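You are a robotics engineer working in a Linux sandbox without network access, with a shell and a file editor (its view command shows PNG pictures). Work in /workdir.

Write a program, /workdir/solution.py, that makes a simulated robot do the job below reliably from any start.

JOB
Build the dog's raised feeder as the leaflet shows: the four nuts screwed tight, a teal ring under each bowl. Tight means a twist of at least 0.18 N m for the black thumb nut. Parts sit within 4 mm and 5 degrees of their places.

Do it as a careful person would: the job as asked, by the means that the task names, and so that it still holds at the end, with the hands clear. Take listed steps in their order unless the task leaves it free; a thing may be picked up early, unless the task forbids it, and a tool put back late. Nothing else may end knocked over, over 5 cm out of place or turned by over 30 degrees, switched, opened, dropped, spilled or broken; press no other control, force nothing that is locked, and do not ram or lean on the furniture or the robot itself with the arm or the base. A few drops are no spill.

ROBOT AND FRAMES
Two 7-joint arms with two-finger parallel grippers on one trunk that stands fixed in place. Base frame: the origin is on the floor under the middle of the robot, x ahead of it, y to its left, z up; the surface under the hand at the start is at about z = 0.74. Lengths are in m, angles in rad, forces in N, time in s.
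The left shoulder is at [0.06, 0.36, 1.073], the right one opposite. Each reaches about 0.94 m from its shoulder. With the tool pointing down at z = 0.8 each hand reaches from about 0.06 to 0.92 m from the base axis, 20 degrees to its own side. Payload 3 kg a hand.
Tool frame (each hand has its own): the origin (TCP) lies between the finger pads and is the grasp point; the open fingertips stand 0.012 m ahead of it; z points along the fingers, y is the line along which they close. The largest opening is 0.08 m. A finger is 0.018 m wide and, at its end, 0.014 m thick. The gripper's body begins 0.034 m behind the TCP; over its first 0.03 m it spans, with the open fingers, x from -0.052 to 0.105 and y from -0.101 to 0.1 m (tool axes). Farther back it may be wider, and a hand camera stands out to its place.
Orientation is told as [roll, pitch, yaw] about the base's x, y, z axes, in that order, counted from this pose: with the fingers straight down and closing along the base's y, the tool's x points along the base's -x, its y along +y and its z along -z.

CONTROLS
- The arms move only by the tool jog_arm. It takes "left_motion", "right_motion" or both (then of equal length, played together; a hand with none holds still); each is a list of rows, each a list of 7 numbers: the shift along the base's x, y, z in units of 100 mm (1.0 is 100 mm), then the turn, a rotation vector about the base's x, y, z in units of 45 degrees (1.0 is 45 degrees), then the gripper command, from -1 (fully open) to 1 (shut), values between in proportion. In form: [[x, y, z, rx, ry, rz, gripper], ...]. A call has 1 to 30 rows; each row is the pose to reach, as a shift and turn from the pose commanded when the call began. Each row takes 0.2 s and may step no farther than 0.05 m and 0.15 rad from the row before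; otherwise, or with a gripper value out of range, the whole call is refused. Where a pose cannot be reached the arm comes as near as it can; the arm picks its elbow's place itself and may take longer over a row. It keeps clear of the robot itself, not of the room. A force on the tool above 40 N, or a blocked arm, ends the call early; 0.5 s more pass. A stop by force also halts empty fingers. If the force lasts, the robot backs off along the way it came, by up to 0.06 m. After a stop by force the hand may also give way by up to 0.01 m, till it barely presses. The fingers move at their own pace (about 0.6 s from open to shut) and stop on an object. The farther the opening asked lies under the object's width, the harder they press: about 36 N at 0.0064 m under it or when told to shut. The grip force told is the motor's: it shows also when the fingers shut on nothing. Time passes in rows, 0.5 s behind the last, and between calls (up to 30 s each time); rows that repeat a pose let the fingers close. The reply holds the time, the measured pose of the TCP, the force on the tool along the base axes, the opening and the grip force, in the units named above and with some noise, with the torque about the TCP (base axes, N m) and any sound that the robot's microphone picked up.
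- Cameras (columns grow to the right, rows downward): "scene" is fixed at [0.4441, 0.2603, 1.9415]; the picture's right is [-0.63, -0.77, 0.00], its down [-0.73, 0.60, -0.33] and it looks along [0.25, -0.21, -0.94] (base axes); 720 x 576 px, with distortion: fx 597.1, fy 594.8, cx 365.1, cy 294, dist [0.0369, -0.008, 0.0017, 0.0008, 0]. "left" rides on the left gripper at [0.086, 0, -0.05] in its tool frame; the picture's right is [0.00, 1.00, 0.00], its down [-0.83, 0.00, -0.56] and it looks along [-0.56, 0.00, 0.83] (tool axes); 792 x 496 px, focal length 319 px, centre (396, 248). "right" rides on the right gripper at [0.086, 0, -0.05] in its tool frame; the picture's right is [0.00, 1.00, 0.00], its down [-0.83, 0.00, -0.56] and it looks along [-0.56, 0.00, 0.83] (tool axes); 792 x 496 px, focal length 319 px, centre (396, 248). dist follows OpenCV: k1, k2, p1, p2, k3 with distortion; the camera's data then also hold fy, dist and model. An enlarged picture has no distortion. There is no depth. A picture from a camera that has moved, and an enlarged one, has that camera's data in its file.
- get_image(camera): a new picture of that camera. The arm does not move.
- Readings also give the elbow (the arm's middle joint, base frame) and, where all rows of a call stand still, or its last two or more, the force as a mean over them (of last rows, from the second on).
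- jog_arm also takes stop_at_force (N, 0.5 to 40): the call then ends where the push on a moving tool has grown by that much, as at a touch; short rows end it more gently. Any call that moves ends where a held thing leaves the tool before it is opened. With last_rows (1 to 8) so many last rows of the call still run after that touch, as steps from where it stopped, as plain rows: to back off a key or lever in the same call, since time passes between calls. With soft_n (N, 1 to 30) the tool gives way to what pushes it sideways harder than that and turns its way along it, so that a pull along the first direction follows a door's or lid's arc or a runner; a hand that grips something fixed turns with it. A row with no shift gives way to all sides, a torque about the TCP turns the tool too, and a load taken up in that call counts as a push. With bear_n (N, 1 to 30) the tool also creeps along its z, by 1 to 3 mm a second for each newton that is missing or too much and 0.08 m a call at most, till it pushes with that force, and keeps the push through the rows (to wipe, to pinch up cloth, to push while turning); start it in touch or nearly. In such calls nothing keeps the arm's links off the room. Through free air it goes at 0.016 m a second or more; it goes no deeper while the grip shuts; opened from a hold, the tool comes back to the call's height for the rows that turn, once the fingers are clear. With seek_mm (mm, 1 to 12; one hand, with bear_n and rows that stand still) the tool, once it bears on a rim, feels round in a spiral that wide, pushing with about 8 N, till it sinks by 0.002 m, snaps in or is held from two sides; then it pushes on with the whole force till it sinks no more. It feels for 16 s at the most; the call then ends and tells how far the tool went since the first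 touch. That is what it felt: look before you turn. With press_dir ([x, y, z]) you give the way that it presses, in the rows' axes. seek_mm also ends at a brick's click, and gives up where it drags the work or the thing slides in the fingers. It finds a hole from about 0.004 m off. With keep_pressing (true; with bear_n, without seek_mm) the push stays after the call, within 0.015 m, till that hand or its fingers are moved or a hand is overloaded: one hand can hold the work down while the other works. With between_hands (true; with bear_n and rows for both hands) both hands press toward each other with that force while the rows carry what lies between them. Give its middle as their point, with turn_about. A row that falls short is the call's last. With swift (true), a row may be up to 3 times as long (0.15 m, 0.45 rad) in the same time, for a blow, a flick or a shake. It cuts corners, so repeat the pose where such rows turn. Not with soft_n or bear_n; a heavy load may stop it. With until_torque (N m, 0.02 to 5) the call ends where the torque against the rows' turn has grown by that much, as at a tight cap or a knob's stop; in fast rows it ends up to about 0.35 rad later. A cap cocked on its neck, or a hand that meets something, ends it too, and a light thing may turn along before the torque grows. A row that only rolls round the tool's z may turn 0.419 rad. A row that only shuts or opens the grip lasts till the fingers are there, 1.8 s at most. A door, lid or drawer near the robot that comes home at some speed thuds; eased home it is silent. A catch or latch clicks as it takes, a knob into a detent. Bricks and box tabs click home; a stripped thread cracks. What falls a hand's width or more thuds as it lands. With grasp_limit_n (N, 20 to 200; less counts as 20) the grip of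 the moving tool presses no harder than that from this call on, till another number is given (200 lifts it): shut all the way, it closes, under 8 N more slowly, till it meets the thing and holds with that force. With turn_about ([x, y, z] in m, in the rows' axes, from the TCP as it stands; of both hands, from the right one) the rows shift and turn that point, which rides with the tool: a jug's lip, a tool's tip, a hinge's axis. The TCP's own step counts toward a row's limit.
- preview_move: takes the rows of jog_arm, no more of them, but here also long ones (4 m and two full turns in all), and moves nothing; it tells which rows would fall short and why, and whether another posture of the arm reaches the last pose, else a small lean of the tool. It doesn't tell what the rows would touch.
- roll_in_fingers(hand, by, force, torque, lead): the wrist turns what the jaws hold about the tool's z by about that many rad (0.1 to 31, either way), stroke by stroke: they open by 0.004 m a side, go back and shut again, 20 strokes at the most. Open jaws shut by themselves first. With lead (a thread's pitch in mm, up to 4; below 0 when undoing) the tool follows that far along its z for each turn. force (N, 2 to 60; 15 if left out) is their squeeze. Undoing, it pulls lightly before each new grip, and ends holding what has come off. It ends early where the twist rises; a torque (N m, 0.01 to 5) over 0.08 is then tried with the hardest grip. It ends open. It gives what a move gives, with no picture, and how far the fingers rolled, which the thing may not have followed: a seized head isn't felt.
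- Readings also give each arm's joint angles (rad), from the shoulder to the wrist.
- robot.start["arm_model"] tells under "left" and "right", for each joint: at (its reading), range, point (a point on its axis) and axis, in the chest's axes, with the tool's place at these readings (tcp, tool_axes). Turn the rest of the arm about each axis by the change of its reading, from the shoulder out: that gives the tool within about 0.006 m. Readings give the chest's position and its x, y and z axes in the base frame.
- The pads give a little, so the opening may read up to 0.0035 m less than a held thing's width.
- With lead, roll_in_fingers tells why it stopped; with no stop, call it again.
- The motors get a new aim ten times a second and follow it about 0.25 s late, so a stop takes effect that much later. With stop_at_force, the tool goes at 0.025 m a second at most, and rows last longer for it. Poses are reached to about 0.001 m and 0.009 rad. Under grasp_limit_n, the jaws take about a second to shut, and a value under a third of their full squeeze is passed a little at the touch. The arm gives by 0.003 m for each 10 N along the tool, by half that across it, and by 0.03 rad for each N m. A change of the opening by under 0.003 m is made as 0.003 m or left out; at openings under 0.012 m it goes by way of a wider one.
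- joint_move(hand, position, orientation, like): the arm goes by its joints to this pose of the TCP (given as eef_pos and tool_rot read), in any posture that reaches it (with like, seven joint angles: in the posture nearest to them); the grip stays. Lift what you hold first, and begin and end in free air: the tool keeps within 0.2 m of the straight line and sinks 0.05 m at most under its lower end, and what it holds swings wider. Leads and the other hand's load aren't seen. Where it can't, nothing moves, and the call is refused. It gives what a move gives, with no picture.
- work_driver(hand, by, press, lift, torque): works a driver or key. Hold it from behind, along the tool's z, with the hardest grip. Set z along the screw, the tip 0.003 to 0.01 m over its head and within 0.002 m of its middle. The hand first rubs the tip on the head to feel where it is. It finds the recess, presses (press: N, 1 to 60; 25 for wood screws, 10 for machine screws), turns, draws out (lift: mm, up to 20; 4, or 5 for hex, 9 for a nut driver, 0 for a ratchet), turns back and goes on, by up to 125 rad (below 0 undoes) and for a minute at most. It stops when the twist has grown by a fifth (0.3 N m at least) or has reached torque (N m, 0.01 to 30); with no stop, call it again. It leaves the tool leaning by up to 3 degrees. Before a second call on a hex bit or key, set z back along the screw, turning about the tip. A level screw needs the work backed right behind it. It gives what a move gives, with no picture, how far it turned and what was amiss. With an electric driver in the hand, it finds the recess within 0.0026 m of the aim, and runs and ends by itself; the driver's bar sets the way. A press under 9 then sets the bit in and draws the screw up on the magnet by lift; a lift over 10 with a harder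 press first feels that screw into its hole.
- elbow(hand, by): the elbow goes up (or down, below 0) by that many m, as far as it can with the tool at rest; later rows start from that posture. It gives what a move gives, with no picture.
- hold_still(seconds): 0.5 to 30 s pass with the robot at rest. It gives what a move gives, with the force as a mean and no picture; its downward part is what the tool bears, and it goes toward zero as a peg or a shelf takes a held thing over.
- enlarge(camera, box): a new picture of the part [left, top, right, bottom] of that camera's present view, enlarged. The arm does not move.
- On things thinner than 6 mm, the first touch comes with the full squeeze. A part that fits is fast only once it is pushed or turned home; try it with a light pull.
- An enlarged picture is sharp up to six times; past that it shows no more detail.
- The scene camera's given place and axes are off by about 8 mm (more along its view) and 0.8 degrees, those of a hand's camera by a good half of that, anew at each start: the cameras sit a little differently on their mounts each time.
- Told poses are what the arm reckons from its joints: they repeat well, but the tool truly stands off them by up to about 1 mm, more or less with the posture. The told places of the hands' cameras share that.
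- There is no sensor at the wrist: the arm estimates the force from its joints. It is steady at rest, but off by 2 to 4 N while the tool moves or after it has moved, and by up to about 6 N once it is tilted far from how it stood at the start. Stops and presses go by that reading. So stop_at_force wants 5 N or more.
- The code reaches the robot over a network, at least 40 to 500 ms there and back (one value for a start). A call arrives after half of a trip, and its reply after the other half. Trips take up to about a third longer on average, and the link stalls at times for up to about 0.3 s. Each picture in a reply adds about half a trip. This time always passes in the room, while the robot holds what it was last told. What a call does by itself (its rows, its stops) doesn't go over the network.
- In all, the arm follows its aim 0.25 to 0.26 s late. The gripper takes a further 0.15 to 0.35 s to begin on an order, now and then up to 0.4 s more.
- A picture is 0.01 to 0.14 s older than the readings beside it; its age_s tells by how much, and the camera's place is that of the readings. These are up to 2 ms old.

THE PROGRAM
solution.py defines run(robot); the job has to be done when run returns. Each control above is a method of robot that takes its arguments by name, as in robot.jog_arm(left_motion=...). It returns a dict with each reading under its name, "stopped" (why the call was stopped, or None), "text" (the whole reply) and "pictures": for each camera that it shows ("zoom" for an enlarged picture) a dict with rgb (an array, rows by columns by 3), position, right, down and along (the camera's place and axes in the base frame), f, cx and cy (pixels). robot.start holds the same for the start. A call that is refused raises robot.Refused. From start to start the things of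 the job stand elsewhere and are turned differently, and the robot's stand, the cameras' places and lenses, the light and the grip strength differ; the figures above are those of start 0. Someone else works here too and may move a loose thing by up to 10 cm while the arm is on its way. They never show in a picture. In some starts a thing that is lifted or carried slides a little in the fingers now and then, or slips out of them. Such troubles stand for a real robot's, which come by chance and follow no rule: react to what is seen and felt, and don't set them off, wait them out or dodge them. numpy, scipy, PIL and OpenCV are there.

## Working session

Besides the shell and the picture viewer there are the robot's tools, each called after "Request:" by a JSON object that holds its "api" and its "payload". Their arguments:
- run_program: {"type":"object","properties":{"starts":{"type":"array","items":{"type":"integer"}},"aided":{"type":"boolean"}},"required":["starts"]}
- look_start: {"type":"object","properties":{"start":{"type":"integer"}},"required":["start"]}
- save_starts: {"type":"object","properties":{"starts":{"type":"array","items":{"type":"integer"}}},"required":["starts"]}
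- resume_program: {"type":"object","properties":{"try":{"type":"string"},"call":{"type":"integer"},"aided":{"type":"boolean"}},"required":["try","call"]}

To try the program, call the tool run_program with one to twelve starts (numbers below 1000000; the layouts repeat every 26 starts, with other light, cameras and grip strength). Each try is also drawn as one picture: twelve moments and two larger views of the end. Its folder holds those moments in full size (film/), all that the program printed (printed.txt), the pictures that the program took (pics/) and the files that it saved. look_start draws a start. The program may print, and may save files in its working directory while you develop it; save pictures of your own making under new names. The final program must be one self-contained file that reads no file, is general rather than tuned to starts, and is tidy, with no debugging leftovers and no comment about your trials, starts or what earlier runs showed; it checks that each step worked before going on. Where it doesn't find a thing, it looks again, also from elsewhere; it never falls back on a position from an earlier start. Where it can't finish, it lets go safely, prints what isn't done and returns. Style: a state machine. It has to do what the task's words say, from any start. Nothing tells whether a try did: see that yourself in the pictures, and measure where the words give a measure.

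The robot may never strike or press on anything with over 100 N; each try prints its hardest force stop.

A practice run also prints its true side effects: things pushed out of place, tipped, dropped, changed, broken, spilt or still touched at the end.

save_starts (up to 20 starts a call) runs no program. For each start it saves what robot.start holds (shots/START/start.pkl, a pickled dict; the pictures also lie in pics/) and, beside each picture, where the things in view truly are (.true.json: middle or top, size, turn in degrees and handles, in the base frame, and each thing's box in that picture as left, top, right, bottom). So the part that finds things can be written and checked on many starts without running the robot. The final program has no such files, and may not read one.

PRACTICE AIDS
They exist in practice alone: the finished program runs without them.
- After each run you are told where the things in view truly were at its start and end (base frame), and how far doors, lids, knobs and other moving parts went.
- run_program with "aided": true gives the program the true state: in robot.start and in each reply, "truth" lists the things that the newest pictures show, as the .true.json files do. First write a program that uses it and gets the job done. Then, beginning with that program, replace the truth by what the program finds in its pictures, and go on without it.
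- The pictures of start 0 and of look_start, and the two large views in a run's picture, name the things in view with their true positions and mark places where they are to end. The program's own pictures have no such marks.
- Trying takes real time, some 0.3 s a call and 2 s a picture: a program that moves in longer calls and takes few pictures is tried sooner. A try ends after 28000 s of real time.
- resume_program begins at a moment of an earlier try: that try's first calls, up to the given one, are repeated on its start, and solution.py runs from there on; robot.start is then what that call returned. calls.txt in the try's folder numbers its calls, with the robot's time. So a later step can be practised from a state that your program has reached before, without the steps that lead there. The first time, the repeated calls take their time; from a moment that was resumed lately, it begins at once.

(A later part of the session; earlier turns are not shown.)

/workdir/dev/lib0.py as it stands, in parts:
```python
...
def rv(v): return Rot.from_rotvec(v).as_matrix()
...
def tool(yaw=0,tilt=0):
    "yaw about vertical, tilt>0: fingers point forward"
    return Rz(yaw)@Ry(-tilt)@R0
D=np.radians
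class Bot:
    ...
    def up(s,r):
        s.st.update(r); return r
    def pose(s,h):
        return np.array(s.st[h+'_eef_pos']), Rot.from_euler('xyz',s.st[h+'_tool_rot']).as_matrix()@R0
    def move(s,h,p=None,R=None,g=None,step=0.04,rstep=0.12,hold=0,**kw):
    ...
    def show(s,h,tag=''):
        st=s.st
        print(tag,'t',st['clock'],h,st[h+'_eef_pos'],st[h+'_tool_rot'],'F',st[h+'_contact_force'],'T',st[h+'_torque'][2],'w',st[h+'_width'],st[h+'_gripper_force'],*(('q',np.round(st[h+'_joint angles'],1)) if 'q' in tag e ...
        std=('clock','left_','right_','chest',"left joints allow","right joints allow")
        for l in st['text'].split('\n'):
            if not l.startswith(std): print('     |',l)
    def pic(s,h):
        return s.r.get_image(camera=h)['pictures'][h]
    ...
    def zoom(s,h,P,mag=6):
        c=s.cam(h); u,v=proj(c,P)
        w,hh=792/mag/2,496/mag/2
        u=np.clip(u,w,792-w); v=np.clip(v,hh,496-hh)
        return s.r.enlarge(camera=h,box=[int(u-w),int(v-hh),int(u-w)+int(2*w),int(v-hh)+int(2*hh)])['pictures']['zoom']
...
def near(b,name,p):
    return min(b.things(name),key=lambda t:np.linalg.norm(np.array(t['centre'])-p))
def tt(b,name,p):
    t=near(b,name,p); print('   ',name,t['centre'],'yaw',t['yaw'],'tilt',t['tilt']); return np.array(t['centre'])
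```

Request:
{"api": "resume_program", "payload": {"try": "006_start1", "call": 105, "aided": true}}

```text
start 1: the program ran to its end; ended at 217 s after 21 calls; force stops 0; side effects: feeder top is still touched; picture: runs/007_start1/film.png
truly, at the start (base frame, m): feeder base middle [0.765, 0.085, 0.8], turned -90.0 degrees; feeder top middle [0.763, 0.483, 0.767], turned 0.0 degrees; white leg middle [0.903, 0.35, 0.783], turned 180.0 degrees; white leg middle [0.858, 0.315, 0.783], turned 180.0 degrees; white leg middle [0.813, 0.35, 0.783], turned 180.0 degrees; white leg middle [0.74, 0.353, 0.783], turned -178.0 degrees; teal ring middle [0.65, -0.215, 0.755], turned 96.0 degrees; small steel bowl middle [0.872, -0.199, 0.772], turned 95.0 degrees; teal ring middle [0.622, -0.456, 0.753], turned -44.0 degrees; small steel bowl middle [0.821, -0.355, 0.772], turned 96.0 degrees; black thumb nut middle [0.622, 0.249, 0.75], turned -106.0 degrees; black thumb nut middle [0.556, 0.09, 0.75], turned -70.0 degrees; black thumb nut middle [0.608, 0.177, 0.75], turned -161.0 degrees; black thumb nut middle [0.593, 0.347, 0.758], turned 40.0 degrees; grey bowl board middle [0.736, -0.285, 0.744], turned -84.0 degrees; grey parts board middle [0.763, 0.435, 0.751], turned 0.0 degrees
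truly, at the end (base frame, m): feeder base middle [0.766, 0.085, 0.8], turned -90.0 degrees; feeder top middle [0.766, 0.085, 0.836], turned 89.0 degrees; white leg middle [0.838, 0.244, 0.796], turned -180.0 degrees; white leg middle [0.835, -0.075, 0.796], turned 156.0 degrees; white leg middle [0.766, 0.363, 0.761], turned -108.0 degrees; teal ring middle [0.65, -0.215, 0.755], turned 96.0 degrees; small steel bowl middle [0.872, -0.199, 0.772], turned 95.0 degrees; teal ring middle [0.622, -0.456, 0.753], turned -44.0 degrees; small steel bowl middle [0.821, -0.355, 0.772], turned 96.0 degrees; black thumb nut middle [0.556, 0.09, 0.75], turned -70.0 degrees; black thumb nut middle [0.608, 0.177, 0.75], turned -161.0 degrees; raised feeder leaflet middle [1.102, 0.044, 0.873], turned -92.0 degrees; grey parts board middle [0.763, 0.435, 0.751], turned 0.0 degrees; grey bowl board middle [0.736, -0.285, 0.744], turned -84.0 degrees
, 'clock', 'left_eef_pos', 'left_tool_rot', 'left_contact_force', 'left_mean force', 'left_torque', 'left_width', 'left_gripper_force', 'left_joint angles', 'left_elbow', 'right_eef_pos', 'right_tool_rot', 'right_contact_force', 'right_mean force', 'right_torque', 'right_width', 'right_gripper_force', 'right_joint angles', 'right_elbow', "left joints allow a turn about the tool's z of", 'chest position', 'chest axes', 'truth', 'pictures', 'arm_model']
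q t 187.5 left [0.7633, 0.4821, 0.9502] [-0.002, -0.009, -1.573] F [-1.1, -0.6, -1.5] T 0.0 w 0.08 0.0 q [-0.3  0.6  0.1  1.5 -0.1  1.  -1.7]
at t 191.1 left [0.763, 0.4831, 0.7679] [0.0, -0.001, -1.574] F [-1.6, -0.2, -1.2] T 0.15 w 0.08 0.1
grip t 194.2 left [0.763, 0.4828, 0.7677] [0.0, 0.001, -1.574] F [-1.1, 0.4, -0.8] T 0.11 w 0.0277 30.1
    feeder top [0.763, 0.483, 0.767] yaw 0.0 tilt 0
up t 195.8 left [0.7631, 0.4834, 0.7867] [-0.002, 0.001, -1.574] F [-1.0, 0.5, -4.6] T -0.1 w 0.0277 29.9
    feeder top [0.763, 0.483, 0.786] yaw 0.0 tilt 0
up t 198.1 left [0.7633, 0.4831, 0.9073] [-0.002, -0.001, -1.574] F [-0.6, 0.5, -3.4] T -0.01 w 0.0277 30.0
    feeder top [0.763, 0.483, 0.907] yaw 0.0 tilt 0
q over t 203.6 left [0.7661, 0.085, 0.9043] [0.005, 0.0, -0.002] F [-0.2, 1.5, -3.6] T -0.03 w 0.0277 30.2 q [ 0.4  0.9 -0.1  1.2  0.1  1.1  0.3]
    feeder top [0.765, 0.084, 0.904] yaw 90.0 tilt 0
over t 206.5 left [0.7658, 0.0854, 0.8715] [-0.004, -0.005, 0.006] F [-1.4, 1.2, -4.3] T 0.03 w 0.0277 29.9
    feeder top [0.765, 0.085, 0.87] yaw 90.0 tilt 0
    feeder base [0.766, 0.085, 0.8] yaw -90.0 tilt 0
stopped stopped in row 12 (left hand): the force on the tool changed by as much as was asked; the commanded pose now lies on the row's line, as far along as the tool got
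down t 212.1 left [0.7662, 0.0853, 0.8544] [0.01, 0.0, 0.002] F [-0.5, -0.5, -2.2] T 0.11 w 0.0279 29.5
     | stopped in row 12 (left hand): the force on the tool changed by as much as was asked; the commanded pose now lies on the row's line, as far along as the tool got
    feeder top [0.765, 0.085, 0.854] yaw 90.0 tilt 4
seek t 215.9 left [0.7675, 0.0862, 0.8366] [-0.024, 0.012, -0.011] F [0.4, 1.0, -3.6] T 0.09 w 0.0277 29.7
     | the left tool went since the first touch: [0.001, 0.0011, -0.0173]
     | stopped in row 3 (left hand): it sank and bears again, or is held from two sides; the commanded pose is now the measured one
    feeder top [0.766, 0.086, 0.836] yaw 89.0 tilt 0
    feeder base [0.766, 0.085, 0.8] yaw -90.0 tilt 0
```

```bash
cd /workdir; tail -3 runs/007_start1/calls.txt; cat > dev/e5.py <<'E'
def run(robot):
    b=Bot(robot); h='left'
    b.up(robot.hold_still(seconds=0.5))
    b.g[h]=1
    b.move(h,g=-0.3,hold=3); b.move(h,b.pose(h)[0]+[0,0,0.1],tool()); b.move(h,g=-1)
    B=tt(b,'feeder base',np.zeros(3)); tt(b,'feeder top',B)
    R=tool()
    for N,rod,off in (([0.556,0.09,0.7545],[0.696,0.245,0],0.0),([0.593,0.347,0.7625],[0.836,0.245,0],0.002)):
        N=np.array(N); rod=np.array(rod)
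        b.move(h,N*[1,1,0]+[0,0,0.92],R); b.move(h,N+[0,0,0.04],R); b.move(h,N,R,step=0.01); b.show(h,'at'); 
        b.move(h,g=1,hold=4); b.show(h,'grip'); tt(b,'black thumb nut',N)
        b.move(h,N*[1,1,0]+[0,0,0.92],R); b.show(h,'up'); b.zoom(h,b.pose(h)[0],4); P=tt(b,'black thumb nut',b.pose(h)[0]); rel=P-b.pose(h)[0]
        T=rod+[off,0,0.859+0.01+0.008]-rel
        b.move(h,T+[0,0,0.03],R); b.move(h,T,R); b.move(h,T,R); b.show(h,'over'); b.zoom(h,rod+[0,0,0.865],4); tt(b,'black thumb nut',T)
        b.move(h,T-[0,0,0.03],R,step=0.001,stop_at_force=6); b.show(h,'down'); tt(b,'black thumb nut',T)
        b.up(robot.jog_arm(left_motion=[[0,0,0,0,0,0,1]]*3,bear_n=8,seek_mm=4,press_dir=[0,0,-1])); b.show(h,'seek'); tt(b,'black thumb nut',T); b.zoom(h,rod+[0,0,0.865],4)
        for k in range(6):
            r=b.up(robot.roll_in_fingers(hand=h,by=31,force=15,torque=0.3,lead=1.25)); b.show(h,'q roll'); tt(b,'black thumb nut',T); tt(b,'feeder base',T)
            print(r['stopped'])
            b.zoom(h,rod+[0,0,0.855],4)
            if 'twist' in r['text'] or r['stopped']: break
        b.g[h]=-1
        b.move(h,b.pose(h)[0]*[1,1,0]+[0,0,0.92]); b.move(h,R=R)
E
cat dev/lib0.py dev/e5.py > solution.py
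```

```text
124 215.9 s jog_arm
125 216.3 s get_image
126 216.9 s get_image
```

Request:
{"api": "resume_program", "payload": {"try": "007_start1", "call": 124, "aided": true}}

```text
start 1: the program ran to its end; ended at 613 s after 46 calls; force stops 0; side effects: none; picture: runs/008_start1/film.png
truly, at the start (base frame, m): feeder base middle [0.765, 0.085, 0.8], turned -90.0 degrees; feeder top middle [0.763, 0.483, 0.767], turned 0.0 degrees; white leg middle [0.903, 0.35, 0.783], turned 180.0 degrees; white leg middle [0.858, 0.315, 0.783], turned 180.0 degrees; white leg middle [0.813, 0.35, 0.783], turned 180.0 degrees; white leg middle [0.74, 0.353, 0.783], turned -178.0 degrees; teal ring middle [0.65, -0.215, 0.755], turned 96.0 degrees; small steel bowl middle [0.872, -0.199, 0.772], turned 95.0 degrees; teal ring middle [0.622, -0.456, 0.753], turned -44.0 degrees; small steel bowl middle [0.821, -0.355, 0.772], turned 96.0 degrees; black thumb nut middle [0.622, 0.249, 0.75], turned -106.0 degrees; black thumb nut middle [0.556, 0.09, 0.75], turned -70.0 degrees; black thumb nut middle [0.608, 0.177, 0.75], turned -161.0 degrees; black thumb nut middle [0.593, 0.347, 0.758], turned 40.0 degrees; grey bowl board middle [0.736, -0.285, 0.744], turned -84.0 degrees; grey parts board middle [0.763, 0.435, 0.751], turned 0.0 degrees
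truly, at the end (base frame, m): feeder base middle [0.762, 0.087, 0.8], turned -89.0 degrees; feeder top middle [0.762, 0.088, 0.836], turned 91.0 degrees; white leg middle [0.831, 0.247, 0.796], turned -179.0 degrees; white leg middle [0.834, -0.071, 0.796], turned 157.0 degrees; white leg middle [0.766, 0.363, 0.761], turned -108.0 degrees; white leg middle [0.691, 0.246, 0.796], turned -180.0 degrees; teal ring middle [0.65, -0.215, 0.755], turned 96.0 degrees; small steel bowl middle [0.872, -0.199, 0.772], turned 95.0 degrees; teal ring middle [0.622, -0.456, 0.753], turned -44.0 degrees; small steel bowl middle [0.821, -0.355, 0.772], turned 96.0 degrees; black thumb nut middle [0.622, 0.249, 0.75], turned -106.0 degrees; black thumb nut middle [0.691, 0.247, 0.851], turned -92.0 degrees; black thumb nut middle [0.608, 0.177, 0.75], turned -161.0 degrees; black thumb nut middle [0.831, 0.248, 0.851], turned 21.0 degrees; grey parts board middle [0.763, 0.435, 0.751], turned 0.0 degrees; raised feeder leaflet middle [1.102, 0.044, 0.873], turned -92.0 degrees
t 427.1 left [0.5929, 0.3475, 0.7624] [0.0, 0.003, 0.002] F [-0.9, 0.1, -1.1] T 0.07 w 0.0796 0.1
grip t 429.9 left [0.5926, 0.3475, 0.7625] [0.0, 0.001, 0.002] F [-0.7, 0.4, -1.4] T 0.06 w 0.027 29.9
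    black thumb nut [0.593, 0.347, 0.758] yaw 39.0 tilt 0
up t 431.6 left [0.593, 0.3469, 0.9208] [-0.002, -0.002, -0.007] F [0.3, 2.2, -2.2] T -0.04 w 0.027 30.3
    black thumb nut [0.593, 0.346, 0.916] yaw 38.0 tilt 0
over t 436.8 left [0.8373, 0.2456, 0.8806] [0.003, 0.006, 0.002] F [-0.5, 1.0, -1.0] T 0.09 w 0.027 30.0
    black thumb nut [0.838, 0.245, 0.876] yaw 38.0 tilt 0
stopped stopped in row 11 (left hand): the force on the tool changed by as much as was asked; the commanded pose now lies on the row's line, as far along as the tool got
down t 440.8 left [0.8381, 0.2459, 0.874] [0.003, 0.006, 0.002] F [-0.1, 1.1, 0.8] T 0.11 w 0.027 29.8
     | stopped in row 11 (left hand): the force on the tool changed by as much as was asked; the commanded pose now lies on the row's line, as far along as the tool got
    black thumb nut [0.838, 0.245, 0.869] yaw 38.0 tilt 0
seek t 446.5 left [0.8342, 0.2464, 0.8628] [0.0, 0.007, 0.0] F [-0.5, 0.6, 0.6] T 0.1 w 0.0268 30.2
     | the left tool went since the first touch: [-0.0036, 0.0008, -0.0111]
     | stopped in row 3 (left hand): it sank and bears again, or is held from two sides; the commanded pose is now the measured one
    black thumb nut [0.835, 0.246, 0.858] yaw 35.0 tilt 0
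q roll t 512.4 left [0.8312, 0.247, 0.8587] [-0.009, 0.007, 2.609] F [-0.4, 1.4, -2.5] T -0.07 w 0.0416 0.0 q [-0.1  1.1  0.5  1.  -0.5  1.1 -3.3]
     | fingers rolled: 19.373
     | strokes: 7
    black thumb nut [0.833, 0.246, 0.855] yaw 5.0 tilt 0
    feeder base [0.763, 0.086, 0.8] yaw -90.0 tilt 0
None
q roll t 576.1 left [0.8307, 0.2476, 0.8555] [0.002, 0.013, 2.599] F [-0.7, 0.4, -1.4] T 0.02 w 0.0416 0.1 q [-0.1  1.1  0.5  1.  -0.5  1.1 -3.4]
     | fingers rolled: 15.708
     | strokes: 6
    black thumb nut [0.831, 0.247, 0.851] yaw -175.0 tilt 0
    feeder base [0.762, 0.086, 0.8] yaw -90.0 tilt 0
None
q roll t 604.1 left [0.8344, 0.2487, 0.8551] [0.003, 0.005, -2.981] F [-0.2, -0.5, -3.4] T -0.02 w 0.0418 0.1 q [-0.1  1.1  0.4  1.  -0.4  1.1 -2.7]
     | fingers rolled: 2.845
     | strokes: 3
     | stopped: the twist at the wrist rose to the torque asked for
    black thumb nut [0.831, 0.248, 0.851] yaw 21.0 tilt 0
    feeder base [0.762, 0.087, 0.8] yaw -89.0 tilt 0
the twist at the wrist rose to the torque asked for
```

```bash
cd /workdir; cut -c1-330 runs/008_start1/printed.txt
```

```text
    feeder base [0.766, 0.085, 0.8] yaw -90.0 tilt 0
    feeder top [0.765, 0.085, 0.836] yaw 90.0 tilt 0
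at t 229.2 left [0.5562, 0.0896, 0.7549] [0.003, 0.005, -0.005] F [-1.7, 0.5, 0.3] T 0.09 w 0.0798 0.2
grip t 231.8 left [0.5561, 0.0898, 0.7548] [0.003, 0.005, -0.004] F [-1.6, 0.6, 0.3] T 0.06 w 0.0268 30.3
    black thumb nut [0.556, 0.089, 0.75] yaw -71.0 tilt 1
up t 233.7 left [0.5562, 0.0901, 0.9197] [0.0, -0.002, 0.003] F [0.0, 1.0, -1.7] T -0.02 w 0.0268 30.2
    black thumb nut [0.556, 0.09, 0.915] yaw -70.0 tilt 1
over t 240.1 left [0.6966, 0.245, 0.882] [0.002, -0.002, 0.0] F [-0.6, -0.7, -0.6] T 0.03 w 0.0268 30.0
    black thumb nut [0.697, 0.244, 0.877] yaw -71.0 tilt 1
stopped stopped in row 12 (left hand): the force on the tool changed by as much as was asked; the commanded pose now lies on the row's line, as far along as the tool got
down t 244.1 left [0.6965, 0.2443, 0.874] [-0.006, 0.004, 0.0] F [0.5, 0.9, 1.0] T 0.1 w 0.0268 29.9
     | stopped in row 12 (left hand): the force on the tool changed by as much as was asked; the commanded pose now lies on the row's line, as far along as the tool got
    black thumb nut [0.697, 0.244, 0.869] yaw -71.0 tilt 0
seek t 248.5 left [0.6966, 0.2464, 0.8637] [-0.002, 0.005, 0.0] F [-0.9, 1.6, 1.2] T 0.14 w 0.0262 29.6
     | the left tool went since the first touch: [-0.0001, 0.0019, -0.0102]
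     | stopped in row 3 (left hand): it sank and bears again, or is held from two sides; the commanded pose is now the measured one
    black thumb nut [0.697, 0.246, 0.858] yaw -73.0 tilt 0
q roll t 314.6 left [0.6965, 0.2466, 0.8585] [-0.012, -0.005, 2.26] F [0.7, 0.8, -1.0] T 0.0 w 0.0416 0.0 q [-0.4  0.7  0.7  1.8 -0.6  0.8 -3.5]
     | fingers rolled: 19.722
     | strokes: 7
    black thumb nut [0.696, 0.246, 0.854] yaw -122.0 tilt 0
    feeder base [0.765, 0.085, 0.8] yaw -90.0 tilt 0
None
q roll t 379.8 left [0.6952, 0.2461, 0.8548] [-0.002, 0.0, 2.253] F [0.2, 1.3, 0.3] T 0.05 w 0.0416 0.1 q [-0.5  0.7  0.7  1.8 -0.6  0.8 -3.5]
     | fingers rolled: 15.708
     | strokes: 6
    black thumb nut [0.695, 0.245, 0.851] yaw 57.0 tilt 0
    feeder base [0.764, 0.085, 0.8] yaw -90.0 tilt 0
None
q roll t 414.8 left [0.6951, 0.2466, 0.8542] [0.0, -0.002, -1.614] F [1.1, 1.3, -0.9] T 0.01 w 0.0416 0.0 q [-0.1  0.6  0.3  1.8 -0.2  0.7 -1.3]
     | fingers rolled: 2.583
     | strokes: 4
     | stopped: the twist at the wrist rose to the torque asked for
    black thumb nut [0.695, 0.246, 0.851] yaw -93.0 tilt 0
    feeder base [0.764, 0.086, 0.8] yaw -90.0 tilt 0
the twist at the wrist rose to the torque asked for
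at t 427.1 left [0.5929, 0.3475, 0.7624] [0.0, 0.003, 0.002] F [-0.9, 0.1, -1.1] T 0.07 w 0.0796 0.1
grip t 429.9 left [0.5926, 0.3475, 0.7625] [0.0, 0.001, 0.002] F [-0.7, 0.4, -1.4] T 0.06 w 0.027 29.9
    black thumb nut [0.593, 0.347, 0.758] yaw 39.0 tilt 0
up t 431.6 left [0.593, 0.3469, 0.9208] [-0.002, -0.002, -0.007] F [0.3, 2.2, -2.2] T -0.04 w 0.027 30.3
    black thumb nut [0.593, 0.346, 0.916] yaw 38.0 tilt 0
over t 436.8 left [0.8373, 0.2456, 0.8806] [0.003, 0.006, 0.002] F [-0.5, 1.0, -1.0] T 0.09 w 0.027 30.0
    black thumb nut [0.838, 0.245, 0.876] yaw 38.0 tilt 0
stopped stopped in row 11 (left hand): the force on the tool changed by as much as was asked; the commanded pose now lies on the row's line, as far along as the tool got
down t 440.8 left [0.8381, 0.2459, 0.874] [0.003, 0.006, 0.002] F [-0.1, 1.1, 0.8] T 0.11 w 0.027 29.8
     | stopped in row 11 (left hand): the force on the tool changed by as much as was asked; the commanded pose now lies on the row's line, as far along as the tool got
    black thumb nut [0.838, 0.245, 0.869] yaw 38.0 tilt 0
seek t 446.5 left [0.8342, 0.2464, 0.8628] [0.0, 0.007, 0.0] F [-0.5, 0.6, 0.6] T 0.1 w 0.0268 30.2
     | the left tool went since the first touch: [-0.0036, 0.0008, -0.0111]
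     | stopped in row 3 (left hand): it sank and bears again, or is held from two sides; the commanded pose is now the measured one
    black thumb nut [0.835, 0.246, 0.858] yaw 35.0 tilt 0
q roll t 512.4 left [0.8312, 0.247, 0.8587] [-0.009, 0.007, 2.609] F [-0.4, 1.4, -2.5] T -0.07 w 0.0416 0.0 q [-0.1  1.1  0.5  1.  -0.5  1.1 -3.3]
     | fingers rolled: 19.373
     | strokes: 7
    black thumb nut [0.833, 0.246, 0.855] yaw 5.0 tilt 0
    feeder base [0.763, 0.086, 0.8] yaw -90.0 tilt 0
None
q roll t 576.1 left [0.8307, 0.2476, 0.8555] [0.002, 0.013, 2.599] F [-0.7, 0.4, -1.4] T 0.02 w 0.0416 0.1 q [-0.1  1.1  0.5  1.  -0.5  1.1 -3.4]
     | fingers rolled: 15.708
     | strokes: 6
    black thumb nut [0.831, 0.247, 0.851] yaw -175.0 tilt 0
    feeder base [0.762, 0.086, 0.8] yaw -90.0 tilt 0
None
q roll t 604.1 left [0.8344, 0.2487, 0.8551] [0.003, 0.005, -2.981] F [-0.2, -0.5, -3.4] T -0.02 w 0.0418 0.1 q [-0.1  1.1  0.4  1.  -0.4  1.1 -2.7]
     | fingers rolled: 2.845
     | strokes: 3
     | stopped: the twist at the wrist rose to the torque asked for
    black thumb nut [0.831, 0.248, 0.851] yaw 21.0 tilt 0
    feeder base [0.762, 0.087, 0.8] yaw -89.0 tilt 0
the twist at the wrist rose to the torque asked for
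```

```bash
cd /workdir; tail -2 runs/008_start1/calls.txt; cat > dev/e6.py <<'E'
import time
def torque_test(b,robot):
    h='left'; N=tt(b,'black thumb nut',np.array([0.69,0.247,0.85]))
    b.move(h,N+[0,0,0.05],tool(),g=-0.3); b.move(h,N+[0,0,0.0045],tool(),step=0.01); b.move(h,g=1,hold=4); b.show(h,'grip')
    def turn(a,n):
        for k in range(n):
            b.up(robot.jog_arm(left_motion=[[0,0,0,0,0,-a/(np.pi/4),1]]*3)); st=b.st
            print('%.3f'%st['left_tool_rot'][2],st['left_torque'][2],near(b,'black thumb nut',N)['yaw'],near(b,'feeder base',N)['yaw'],[l for l in st['text'].split('\n') if 'sound' in l or 'heard' in l],end=' | ')
        print()
    turn(-0.025,14); turn(0.025,30)
    b.move(h,g=-0.3,hold=3); b.show(h); b.move(h,N+[0,0,0.1])
def run(robot):
    b=Bot(robot); h='left'
    b.up(robot.hold_still(seconds=0.5))
    if b.st['clock']>500: return torque_test(b,robot)
    b.g[h]=1
    b.move(h,R=tool()); p=b.pose(h)[0]
    b.move(h,p+[-0.06,0,0],step=0.003); b.show(h,'drag'); tt(b,'feeder base',p); tt(b,'feeder top',p)
    b.move(h,g=-0.3,hold=3); b.move(h,b.pose(h)[0]+[0,0,0.15],tool()); b.move(h,(0.5,0.4,1.05),g=-1)
    B=tt(b,'feeder top',p); h='right'
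    S=np.array([0.06,-0.36,0])
    def frame(C,tilt):
        # grip on the side of the rim nearest to the robot; closing axis along x
        return rv([0,-tilt,0])@tool(np.pi/2,0)
    for name,P,side in (('teal ring',(0.65,-0.215,0.755),1),('teal ring',(0.622,-0.456,0.755),-1),('small steel bowl',(0.872,-0.199,0.77),1),('small steel bowl',(0.821,-0.355,0.77),-1)):
        C=tt(b,name,np.array(P)); ring=name=='teal ring'
        top=C+[0,0,0.0075 if ring else 0.0245]
        R=frame(C,0 if ring else D(12)); rel=np.array([-0.0645 if ring else -0.0625,0,0.003])
        G=top+rel; b.move(h,G*[1,1,0]+[0,0,0.92],R,g=0.0); b.move(h,G+[0,0,0.03],R); b.move(h,G,R,step=0.01); b.show(h,'at')
        b.move(h,g=1,hold=4); b.show(h,'grip'); tt(b,name,C)
        b.move(h,G*[1,1,0]+[0,0,0.92],R,step=0.02); b.show(h,'up'); b.pic(h); C=tt(b,name,b.pose(h)[0]-rel)
        off=b.pose(h)[0]-C
        T=B+[0,side*0.078,0.005+(0.003-0.0075 if ring else 0.004-0.0245)]+off
        b.move(h,T*[1,1,0]+[0,0,0.92],R,step=0.02); b.move(h,T+[0,0,0.025],R,step=0.02); b.show(h,'over'); b.pic(h); tt(b,name,T-off)
        b.move(h,T,R,step=0.002,stop_at_force=6); b.show(h,'down'); tt(b,name,T-off)
        b.move(h,g=0.45,hold=3); b.show(h,'open'); tt(b,name,T-off)
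        b.move(h,b.pose(h)[0]+[0,0,0.07],step=0.02);  tt(b,name,T-off); tt(b,'feeder top',p); b.pic(h)
    b.move(h,(0.5,-0.3,1.05)); b.pic('scene')
E
cat dev/lib0.py dev/e6.py > solution.py
```

```text
169 606.5 s jog_arm
170 612.6 s jog_arm
```

Request:
{"api": "resume_program", "payload": {"try": "007_start1", "call": 124, "aided": true}}

```text
start 1: the program ran to its end; ended at 341 s after 60 calls; force stops 0; side effects: none; picture: runs/009_start1/film.png
truly, at the start (base frame, m): feeder base middle [0.765, 0.085, 0.8], turned -90.0 degrees; feeder top middle [0.763, 0.483, 0.767], turned 0.0 degrees; white leg middle [0.903, 0.35, 0.783], turned 180.0 degrees; white leg middle [0.858, 0.315, 0.783], turned 180.0 degrees; white leg middle [0.813, 0.35, 0.783], turned 180.0 degrees; white leg middle [0.74, 0.353, 0.783], turned -178.0 degrees; teal ring middle [0.65, -0.215, 0.755], turned 96.0 degrees; small steel bowl middle [0.872, -0.199, 0.772], turned 95.0 degrees; teal ring middle [0.622, -0.456, 0.753], turned -44.0 degrees; small steel bowl middle [0.821, -0.355, 0.772], turned 96.0 degrees; black thumb nut middle [0.622, 0.249, 0.75], turned -106.0 degrees; black thumb nut middle [0.556, 0.09, 0.75], turned -70.0 degrees; black thumb nut middle [0.608, 0.177, 0.75], turned -161.0 degrees; black thumb nut middle [0.593, 0.347, 0.758], turned 40.0 degrees; grey bowl board middle [0.736, -0.285, 0.744], turned -84.0 degrees; grey parts board middle [0.763, 0.435, 0.751], turned 0.0 degrees
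truly, at the end (base frame, m): feeder base middle [0.71, 0.086, 0.8], turned -90.0 degrees; feeder top middle [0.711, 0.087, 0.836], turned 90.0 degrees; white leg middle [0.781, 0.246, 0.796], turned 180.0 degrees; white leg middle [0.781, -0.073, 0.796], turned 157.0 degrees; white leg middle [0.766, 0.363, 0.761], turned -108.0 degrees; white leg middle [0.641, 0.246, 0.796], turned 179.0 degrees; teal ring middle [0.712, 0.164, 0.836], turned 105.0 degrees; small steel bowl middle [0.712, 0.162, 0.822], turned 45.0 degrees; teal ring middle [0.712, 0.011, 0.836], turned -45.0 degrees; small steel bowl middle [0.68, -0.152, 0.772], turned 41.0 degrees; black thumb nut middle [0.606, 0.249, 0.75], turned -104.0 degrees; black thumb nut middle [0.556, 0.09, 0.75], turned -70.0 degrees; black thumb nut middle [0.607, 0.177, 0.75], turned -162.0 degrees; black thumb nut middle [0.593, 0.347, 0.758], turned 40.0 degrees; grey bowl board middle [0.735, -0.285, 0.744], turned -84.0 degrees; grey parts board middle [0.763, 0.435, 0.751], turned 0.0 degrees
.1, 1.9, -1.5] T -0.08 w 0.0099 29.9
    small steel bowl [0.841, -0.199, 0.863] yaw 95.0 tilt 40
over t 304.9 right [0.6721, 0.171, 0.9093] [-0.216, 0.005, 1.574] F [-11.9, 6.8, 9.8] T -0.11 w 0.012 29.9
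    small steel bowl [0.719, 0.138, 0.877] yaw 91.0 tilt 43
stopped stopped in row 4 (right hand): the force on the tool changed by as much as was asked; the commanded pose now lies on the row's line, as far along as the tool got
down t 307.3 right [0.6727, 0.1707, 0.9053] [-0.22, 0.004, 1.578] F [-2.9, 0.0, -0.2] T 0.02 w 0.0123 30.3
     | stopped in row 4 (right hand): the force on the tool changed by as much as was asked; the commanded pose now lies on the row's line, as far along as the tool got
    small steel bowl [0.723, 0.139, 0.877] yaw 91.0 tilt 43
open t 309.2 right [0.6733, 0.1698, 0.9042] [-0.22, 0.002, 1.576] F [-1.6, 1.0, -2.3] T -0.08 w 0.0224 0.6
    small steel bowl [0.721, 0.145, 0.872] yaw 79.0 tilt 25
    small steel bowl [0.712, 0.161, 0.822] yaw 45.0 tilt 0
    feeder top [0.711, 0.086, 0.836] yaw 90.0 tilt 0
    small steel bowl [0.821, -0.355, 0.772] yaw 96.0 tilt 0
at t 318.3 right [0.7585, -0.3552, 0.7986] [-0.209, 0.001, 1.571] F [-0.3, 1.8, -0.8] T -0.27 w 0.0405 0.1
grip t 320.6 right [0.7585, -0.3552, 0.7995] [-0.213, 0.0, 1.569] F [0.3, 0.0, 0.2] T -0.22 w 0.0141 29.1
    small steel bowl [0.819, -0.354, 0.773] yaw 97.0 tilt 0
up t 322.9 right [0.7581, -0.3553, 0.9184] [-0.202, 0.0, 1.571] F [0.7, 0.5, -2.4] T -0.17 w 0.0027 29.5
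    small steel bowl [0.749, -0.351, 0.846] yaw 92.0 tilt 79
over t 329.2 right [0.718, 0.0048, 0.9199] [-0.213, 0.005, 1.567] F [-0.9, -0.6, 5.0] T -0.2 w 0.0027 30.1
    small steel bowl [0.698, -0.066, 0.903] yaw 35.0 tilt 78
stopped stopped in row 5 (right hand): the force on the tool changed by as much as was asked; the commanded pose now lies on the row's line, as far along as the tool got
down t 331.9 right [0.7177, 0.0047, 0.9191] [-0.215, 0.01, 1.571] F [-1.1, -1.1, 1.9] T -0.16 w 0.0027 29.8
     | stopped in row 5 (right hand): the force on the tool changed by as much as was asked; the commanded pose now lies on the row's line, as far along as the tool got
    small steel bowl [0.698, -0.067, 0.903] yaw 32.0 tilt 77
open t 334.9 right [0.718, 0.0044, 0.92] [-0.216, 0.01, 1.571] F [-1.0, 0.9, -0.6] T -0.09 w 0.0217 0.1
    small steel bowl [0.712, 0.162, 0.822] yaw 45.0 tilt 0
    small steel bowl [0.712, 0.162, 0.822] yaw 45.0 tilt 0
    feeder top [0.711, 0.087, 0.836] yaw 90.0 tilt 0
```

```bash
cd /workdir; cut -c1-200 runs/009_start1/printed.txt
```

```text
drag t 223.2 left [0.7098, 0.0871, 0.845] [-0.004, -0.003, 0.003] F [7.5, 2.9, -2.4] T 0.02 w 0.0277 29.8
    feeder base [0.71, 0.086, 0.8] yaw -90.0 tilt 0
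    feeder top [0.709, 0.086, 0.837] yaw 90.0 tilt 0
    feeder top [0.709, 0.087, 0.836] yaw 90.0 tilt 0
    teal ring [0.65, -0.215, 0.755] yaw 96.0 tilt 0
at t 238.0 right [0.5853, -0.2151, 0.7656] [-0.002, 0.002, 1.572] F [-1.2, 1.5, -1.5] T -0.14 w 0.0397 0.1
grip t 240.3 right [0.5854, -0.215, 0.7657] [-0.003, 0.002, 1.572] F [-1.2, 1.4, -1.4] T -0.14 w 0.0099 29.6
    teal ring [0.649, -0.213, 0.756] yaw 97.0 tilt 0
up t 242.8 right [0.5859, -0.2146, 0.9189] [0.005, -0.005, 1.573] F [-1.3, 0.3, -1.8] T 0.0 w 0.0099 30.2
    teal ring [0.649, -0.213, 0.908] yaw 97.0 tilt 1
over t 249.9 right [0.6463, 0.1637, 0.872] [0.0, 0.0, 1.564] F [0.0, -0.5, -1.0] T -0.16 w 0.0099 29.8
    teal ring [0.71, 0.164, 0.861] yaw 97.0 tilt 0
stopped stopped in row 13 (right hand): the force on the tool changed by as much as was asked; the commanded pose now lies on the row's line, as far along as the tool got
down t 254.1 right [0.6463, 0.1636, 0.8535] [0.0, -0.002, 1.572] F [-1.0, 1.1, 0.2] T -0.01 w 0.0099 29.7
     | stopped in row 13 (right hand): the force on the tool changed by as much as was asked; the commanded pose now lies on the row's line, as far along as the tool got
    teal ring [0.71, 0.165, 0.843] yaw 97.0 tilt 1
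open t 256.3 right [0.6462, 0.1636, 0.8536] [0.0, -0.002, 1.572] F [-1.0, 1.1, -0.7] T 0.0 w 0.0219 0.0
    teal ring [0.71, 0.165, 0.836] yaw 97.0 tilt 0
    teal ring [0.71, 0.165, 0.836] yaw 97.0 tilt 0
    feeder top [0.71, 0.087, 0.836] yaw 90.0 tilt 0
    teal ring [0.622, -0.456, 0.753] yaw -44.0 tilt 5
at t 266.4 right [0.5578, -0.4562, 0.7641] [0.0, 0.002, 1.573] F [-0.8, -0.1, -0.6] T -0.02 w 0.0399 0.0
grip t 268.7 right [0.5576, -0.4562, 0.7644] [0.0, 0.002, 1.567] F [-1.4, -0.4, -0.1] T -0.08 w 0.0097 29.5
    teal ring [0.622, -0.457, 0.753] yaw -45.0 tilt 5
up t 271.3 right [0.5571, -0.4556, 0.9193] [0.002, 0.002, 1.567] F [-2.3, 0.3, -1.6] T -0.13 w 0.0097 30.2
    teal ring [0.621, -0.456, 0.907] yaw -45.0 tilt 5
over t 279.2 right [0.6443, 0.0099, 0.8744] [0.002, 0.002, 1.576] F [-0.5, 1.2, -1.3] T -0.03 w 0.0095 30.2
    teal ring [0.708, 0.01, 0.862] yaw -44.0 tilt 5
down t 283.3 right [0.6458, 0.0097, 0.8496] [-0.002, 0.007, 1.567] F [-0.1, 1.4, 0.9] T -0.11 w 0.0097 30.0
    teal ring [0.71, 0.009, 0.838] yaw -45.0 tilt 4
open t 285.3 right [0.6458, 0.0097, 0.8488] [0.0, 0.007, 1.567] F [-1.1, 1.6, -2.1] T -0.06 w 0.0217 0.1
    teal ring [0.71, 0.009, 0.835] yaw -45.0 tilt 3
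    teal ring [0.71, 0.009, 0.836] yaw -45.0 tilt 0
    feeder top [0.71, 0.087, 0.836] yaw 90.0 tilt 0
    small steel bowl [0.872, -0.199, 0.772] yaw 95.0 tilt 0
at t 293.1 right [0.8094, -0.199, 0.7998] [-0.204, 0.0, 1.567] F [-0.9, 0.5, -0.7] T -0.01 w 0.0395 0.1
grip t 295.6 right [0.8094, -0.1994, 0.8] [-0.208, -0.001, 1.565] F [-0.8, -0.5, -0.3] T -0.01 w 0.0143 30.3
    small steel bowl [0.87, -0.199, 0.773] yaw 95.0 tilt 0
up t 297.9 right [0.8093, -0.1989, 0.92] [-0.206, -0.002, 1.576] F [-0.1, 1.9, -1.5] T -0.08 w 0.0099 29.9
    small steel bowl [0.841, -0.199, 0.863] yaw 95.0 tilt 40
over t 304.9 right [0.6721, 0.171, 0.9093] [-0.216, 0.005, 1.574] F [-11.9, 6.8, 9.8] T -0.11 w 0.012 29.9
    small steel bowl [0.719, 0.138, 0.877] yaw 91.0 tilt 43
stopped stopped in row 4 (right hand): the force on the tool changed by as much as was asked; the commanded pose now lies on the row's line, as far along as the tool got
down t 307.3 right [0.6727, 0.1707, 0.9053] [-0.22, 0.004, 1.578] F [-2.9, 0.0, -0.2] T 0.02 w 0.0123 30.3
     | stopped in row 4 (right hand): the force on the tool changed by as much as was asked; the commanded pose now lies on the row's line, as far along as the tool got
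    small steel bowl [0.723, 0.139, 0.877] yaw 91.0 tilt 43
open t 309.2 right [0.6733, 0.1698, 0.9042] [-0.22, 0.002, 1.576] F [-1.6, 1.0, -2.3] T -0.08 w 0.0224 0.6
    small steel bowl [0.721, 0.145, 0.872] yaw 79.0 tilt 25
    small steel bowl [0.712, 0.161, 0.822] yaw 45.0 tilt 0
    feeder top [0.711, 0.086, 0.836] yaw 90.0 tilt 0
    small steel bowl [0.821, -0.355, 0.772] yaw 96.0 tilt 0
at t 318.3 right [0.7585, -0.3552, 0.7986] [-0.209, 0.001, 1.571] F [-0.3, 1.8, -0.8] T -0.27 w 0.0405 0.1
grip t 320.6 right [0.7585, -0.3552, 0.7995] [-0.213, 0.0, 1.569] F [0.3, 0.0, 0.2] T -0.22 w 0.0141 29.1
    small steel bowl [0.819, -0.354, 0.773] yaw 97.0 tilt 0
up t 322.9 right [0.7581, -0.3553, 0.9184] [-0.202, 0.0, 1.571] F [0.7, 0.5, -2.4] T -0.17 w 0.0027 29.5
    small steel bowl [0.749, -0.351, 0.846] yaw 92.0 tilt 79
over t 329.2 right [0.718, 0.0048, 0.9199] [-0.213, 0.005, 1.567] F [-0.9, -0.6, 5.0] T -0.2 w 0.0027 30.1
    small steel bowl [0.698, -0.066, 0.903] yaw 35.0 tilt 78
stopped stopped in row 5 (right hand): the force on the tool changed by as much as was asked; the commanded pose now lies on the row's line, as far along as the tool got
down t 331.9 right [0.7177, 0.0047, 0.9191] [-0.215, 0.01, 1.571] F [-1.1, -1.1, 1.9] T -0.16 w 0.0027 29.8
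     | stopped in row 5 (right hand): the force on the tool changed by as much as was asked; the commanded pose now lies on the row's line, as far along as the tool got
    small steel bowl [0.698, -0.067, 0.903] yaw 32.0 tilt 77
open t 334.9 right [0.718, 0.0044, 0.92] [-0.216, 0.01, 1.571] F [-1.0, 0.9, -0.6] T -0.09 w 0.0217 0.1
    small steel bowl [0.712, 0.162, 0.822] yaw 45.0 tilt 0
    small steel bowl [0.712, 0.162, 0.822] yaw 45.0 tilt 0
    feeder top [0.711, 0.087, 0.836] yaw 90.0 tilt 0
```

Request:
{"api": "resume_program", "payload": {"try": "008_start1", "call": 170, "aided": true}}

```text
start 1: the program ran to its end; ended at 692 s after 50 calls; force stops 0; side effects: none; picture: runs/010_start1/film.png
truly, at the start (base frame, m): feeder base middle [0.765, 0.085, 0.8], turned -90.0 degrees; feeder top middle [0.763, 0.483, 0.767], turned 0.0 degrees; white leg middle [0.903, 0.35, 0.783], turned 180.0 degrees; white leg middle [0.858, 0.315, 0.783], turned 180.0 degrees; white leg middle [0.813, 0.35, 0.783], turned 180.0 degrees; white leg middle [0.74, 0.353, 0.783], turned -178.0 degrees; teal ring middle [0.65, -0.215, 0.755], turned 96.0 degrees; small steel bowl middle [0.872, -0.199, 0.772], turned 95.0 degrees; teal ring middle [0.622, -0.456, 0.753], turned -44.0 degrees; small steel bowl middle [0.821, -0.355, 0.772], turned 96.0 degrees; black thumb nut middle [0.622, 0.249, 0.75], turned -106.0 degrees; black thumb nut middle [0.556, 0.09, 0.75], turned -70.0 degrees; black thumb nut middle [0.608, 0.177, 0.75], turned -161.0 degrees; black thumb nut middle [0.593, 0.347, 0.758], turned 40.0 degrees; grey bowl board middle [0.736, -0.285, 0.744], turned -84.0 degrees; grey parts board middle [0.763, 0.435, 0.751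], turned 0.0 degrees
truly, at the end (base frame, m): feeder base middle [0.762, 0.087, 0.8], turned -89.0 degrees; feeder top middle [0.762, 0.087, 0.836], turned 91.0 degrees; white leg middle [0.831, 0.247, 0.796], turned -179.0 degrees; white leg middle [0.834, -0.072, 0.796], turned 157.0 degrees; white leg middle [0.766, 0.363, 0.761], turned -108.0 degrees; white leg middle [0.691, 0.246, 0.796], turned -180.0 degrees; teal ring middle [0.65, -0.215, 0.755], turned 96.0 degrees; small steel bowl middle [0.872, -0.199, 0.772], turned 95.0 degrees; teal ring middle [0.622, -0.456, 0.753], turned -44.0 degrees; small steel bowl middle [0.821, -0.355, 0.772], turned 96.0 degrees; black thumb nut middle [0.622, 0.249, 0.75], turned -106.0 degrees; black thumb nut middle [0.608, 0.177, 0.75], turned -161.0 degrees; black thumb nut middle [0.831, 0.248, 0.851], turned 21.0 degrees; grey parts board middle [0.763, 0.435, 0.751], turned 0.0 degrees; grey bowl board middle [0.736, -0.285, 0.744], turned -84.0 degrees
    black thumb nut [0.691, 0.247, 0.851] yaw -92.0 tilt 0
grip t 621.0 left [0.691, 0.2471, 0.856] [0.0, -0.002, 0.0] F [0.0, 2.7, -0.1] T 0.2 w 0.0274 30.1
0.024 0.21 -92.0 -89.0 [] | 0.052 0.09 -92.0 -89.0 [] | 0.079 0.07 -92.0 -89.0 [] | 0.096 0.18 -92.0 -89.0 [] | 0.128 0.13 -92.0 -89.0 [] | 0.150 0.18 -92.0 -89.0 [] | 0.175 0.3 -92.0 -89.0 [] | 0.206 0.09 -92.0 -89.0 [] | 0.227 0.04 -92.0 -89.0 [] | 0.253 0.02 -92.0 -89.0 [] | 0.274 -0.04 -92.0 -89.0 [] | 0.297 0.0 -91.0 -89.0 [] | 0.317 -0.23 -90.0 -89.0 [] | 0.340 0.02 -89.0 -89.0 [] | 
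0.333 0.29 -89.0 -89.0 [] | 0.314 0.49 -90.0 -89.0 [] | 0.283 0.31 -91.0 -89.0 [] | 0.265 0.64 -92.0 -89.0 [] | 0.236 0.43 -93.0 -89.0 [] | 0.216 0.67 -94.0 -89.0 [] | 0.187 0.51 -95.0 -89.0 [] | 0.162 0.47 -95.0 -89.0 [] | 0.140 0.43 -95.0 -89.0 [] | 0.108 0.28 -96.0 -89.0 [] | 0.087 0.43 -96.0 -89.0 [] | 0.060 0.47 -96.0 -89.0 [] | 0.038 0.28 -96.0 -89.0 [] | 0.014 0.29 -96.0 -89.0 [] | -0.012 0.32 -96.0 -89.0 [] | -0.038 0.38 -97.0 -89.0 [] | -0.063 0.3 -97.0 -89.0 [] | -0.094 0.03 -97.0 -89.0 [] | -0.117 0.15 -97.0 -89.0 [] | -0.141 0.01 -97.0 -89.0 [] | -0.168 0.22 -97.0 -89.0 [] | -0.195 0.23 -97.0 -89.0 [] | -0.220 0.28 -97.0 -89.0 [] | -0.246 0.18 -97.0 -89.0 [] | -0.272 0.14 -97.0 -89.0 [] | -0.297 -0.03 -97.0 -89.0 [] | -0.319 -0.07 -97.0 -89.0 [] | -0.344 -0.06 -97.0 -89.0 [] | -0.370 -0.17 -97.0 -89.0 [] | -0.396 -0.31 -97.0 -89.0 [] | 
 t 690.5 left [0.6913, 0.247, 0.856] [0.0, 0.0, -0.398] F [-0.3, -0.2, -0.6] T -0.03 w 0.0522 0.1
```

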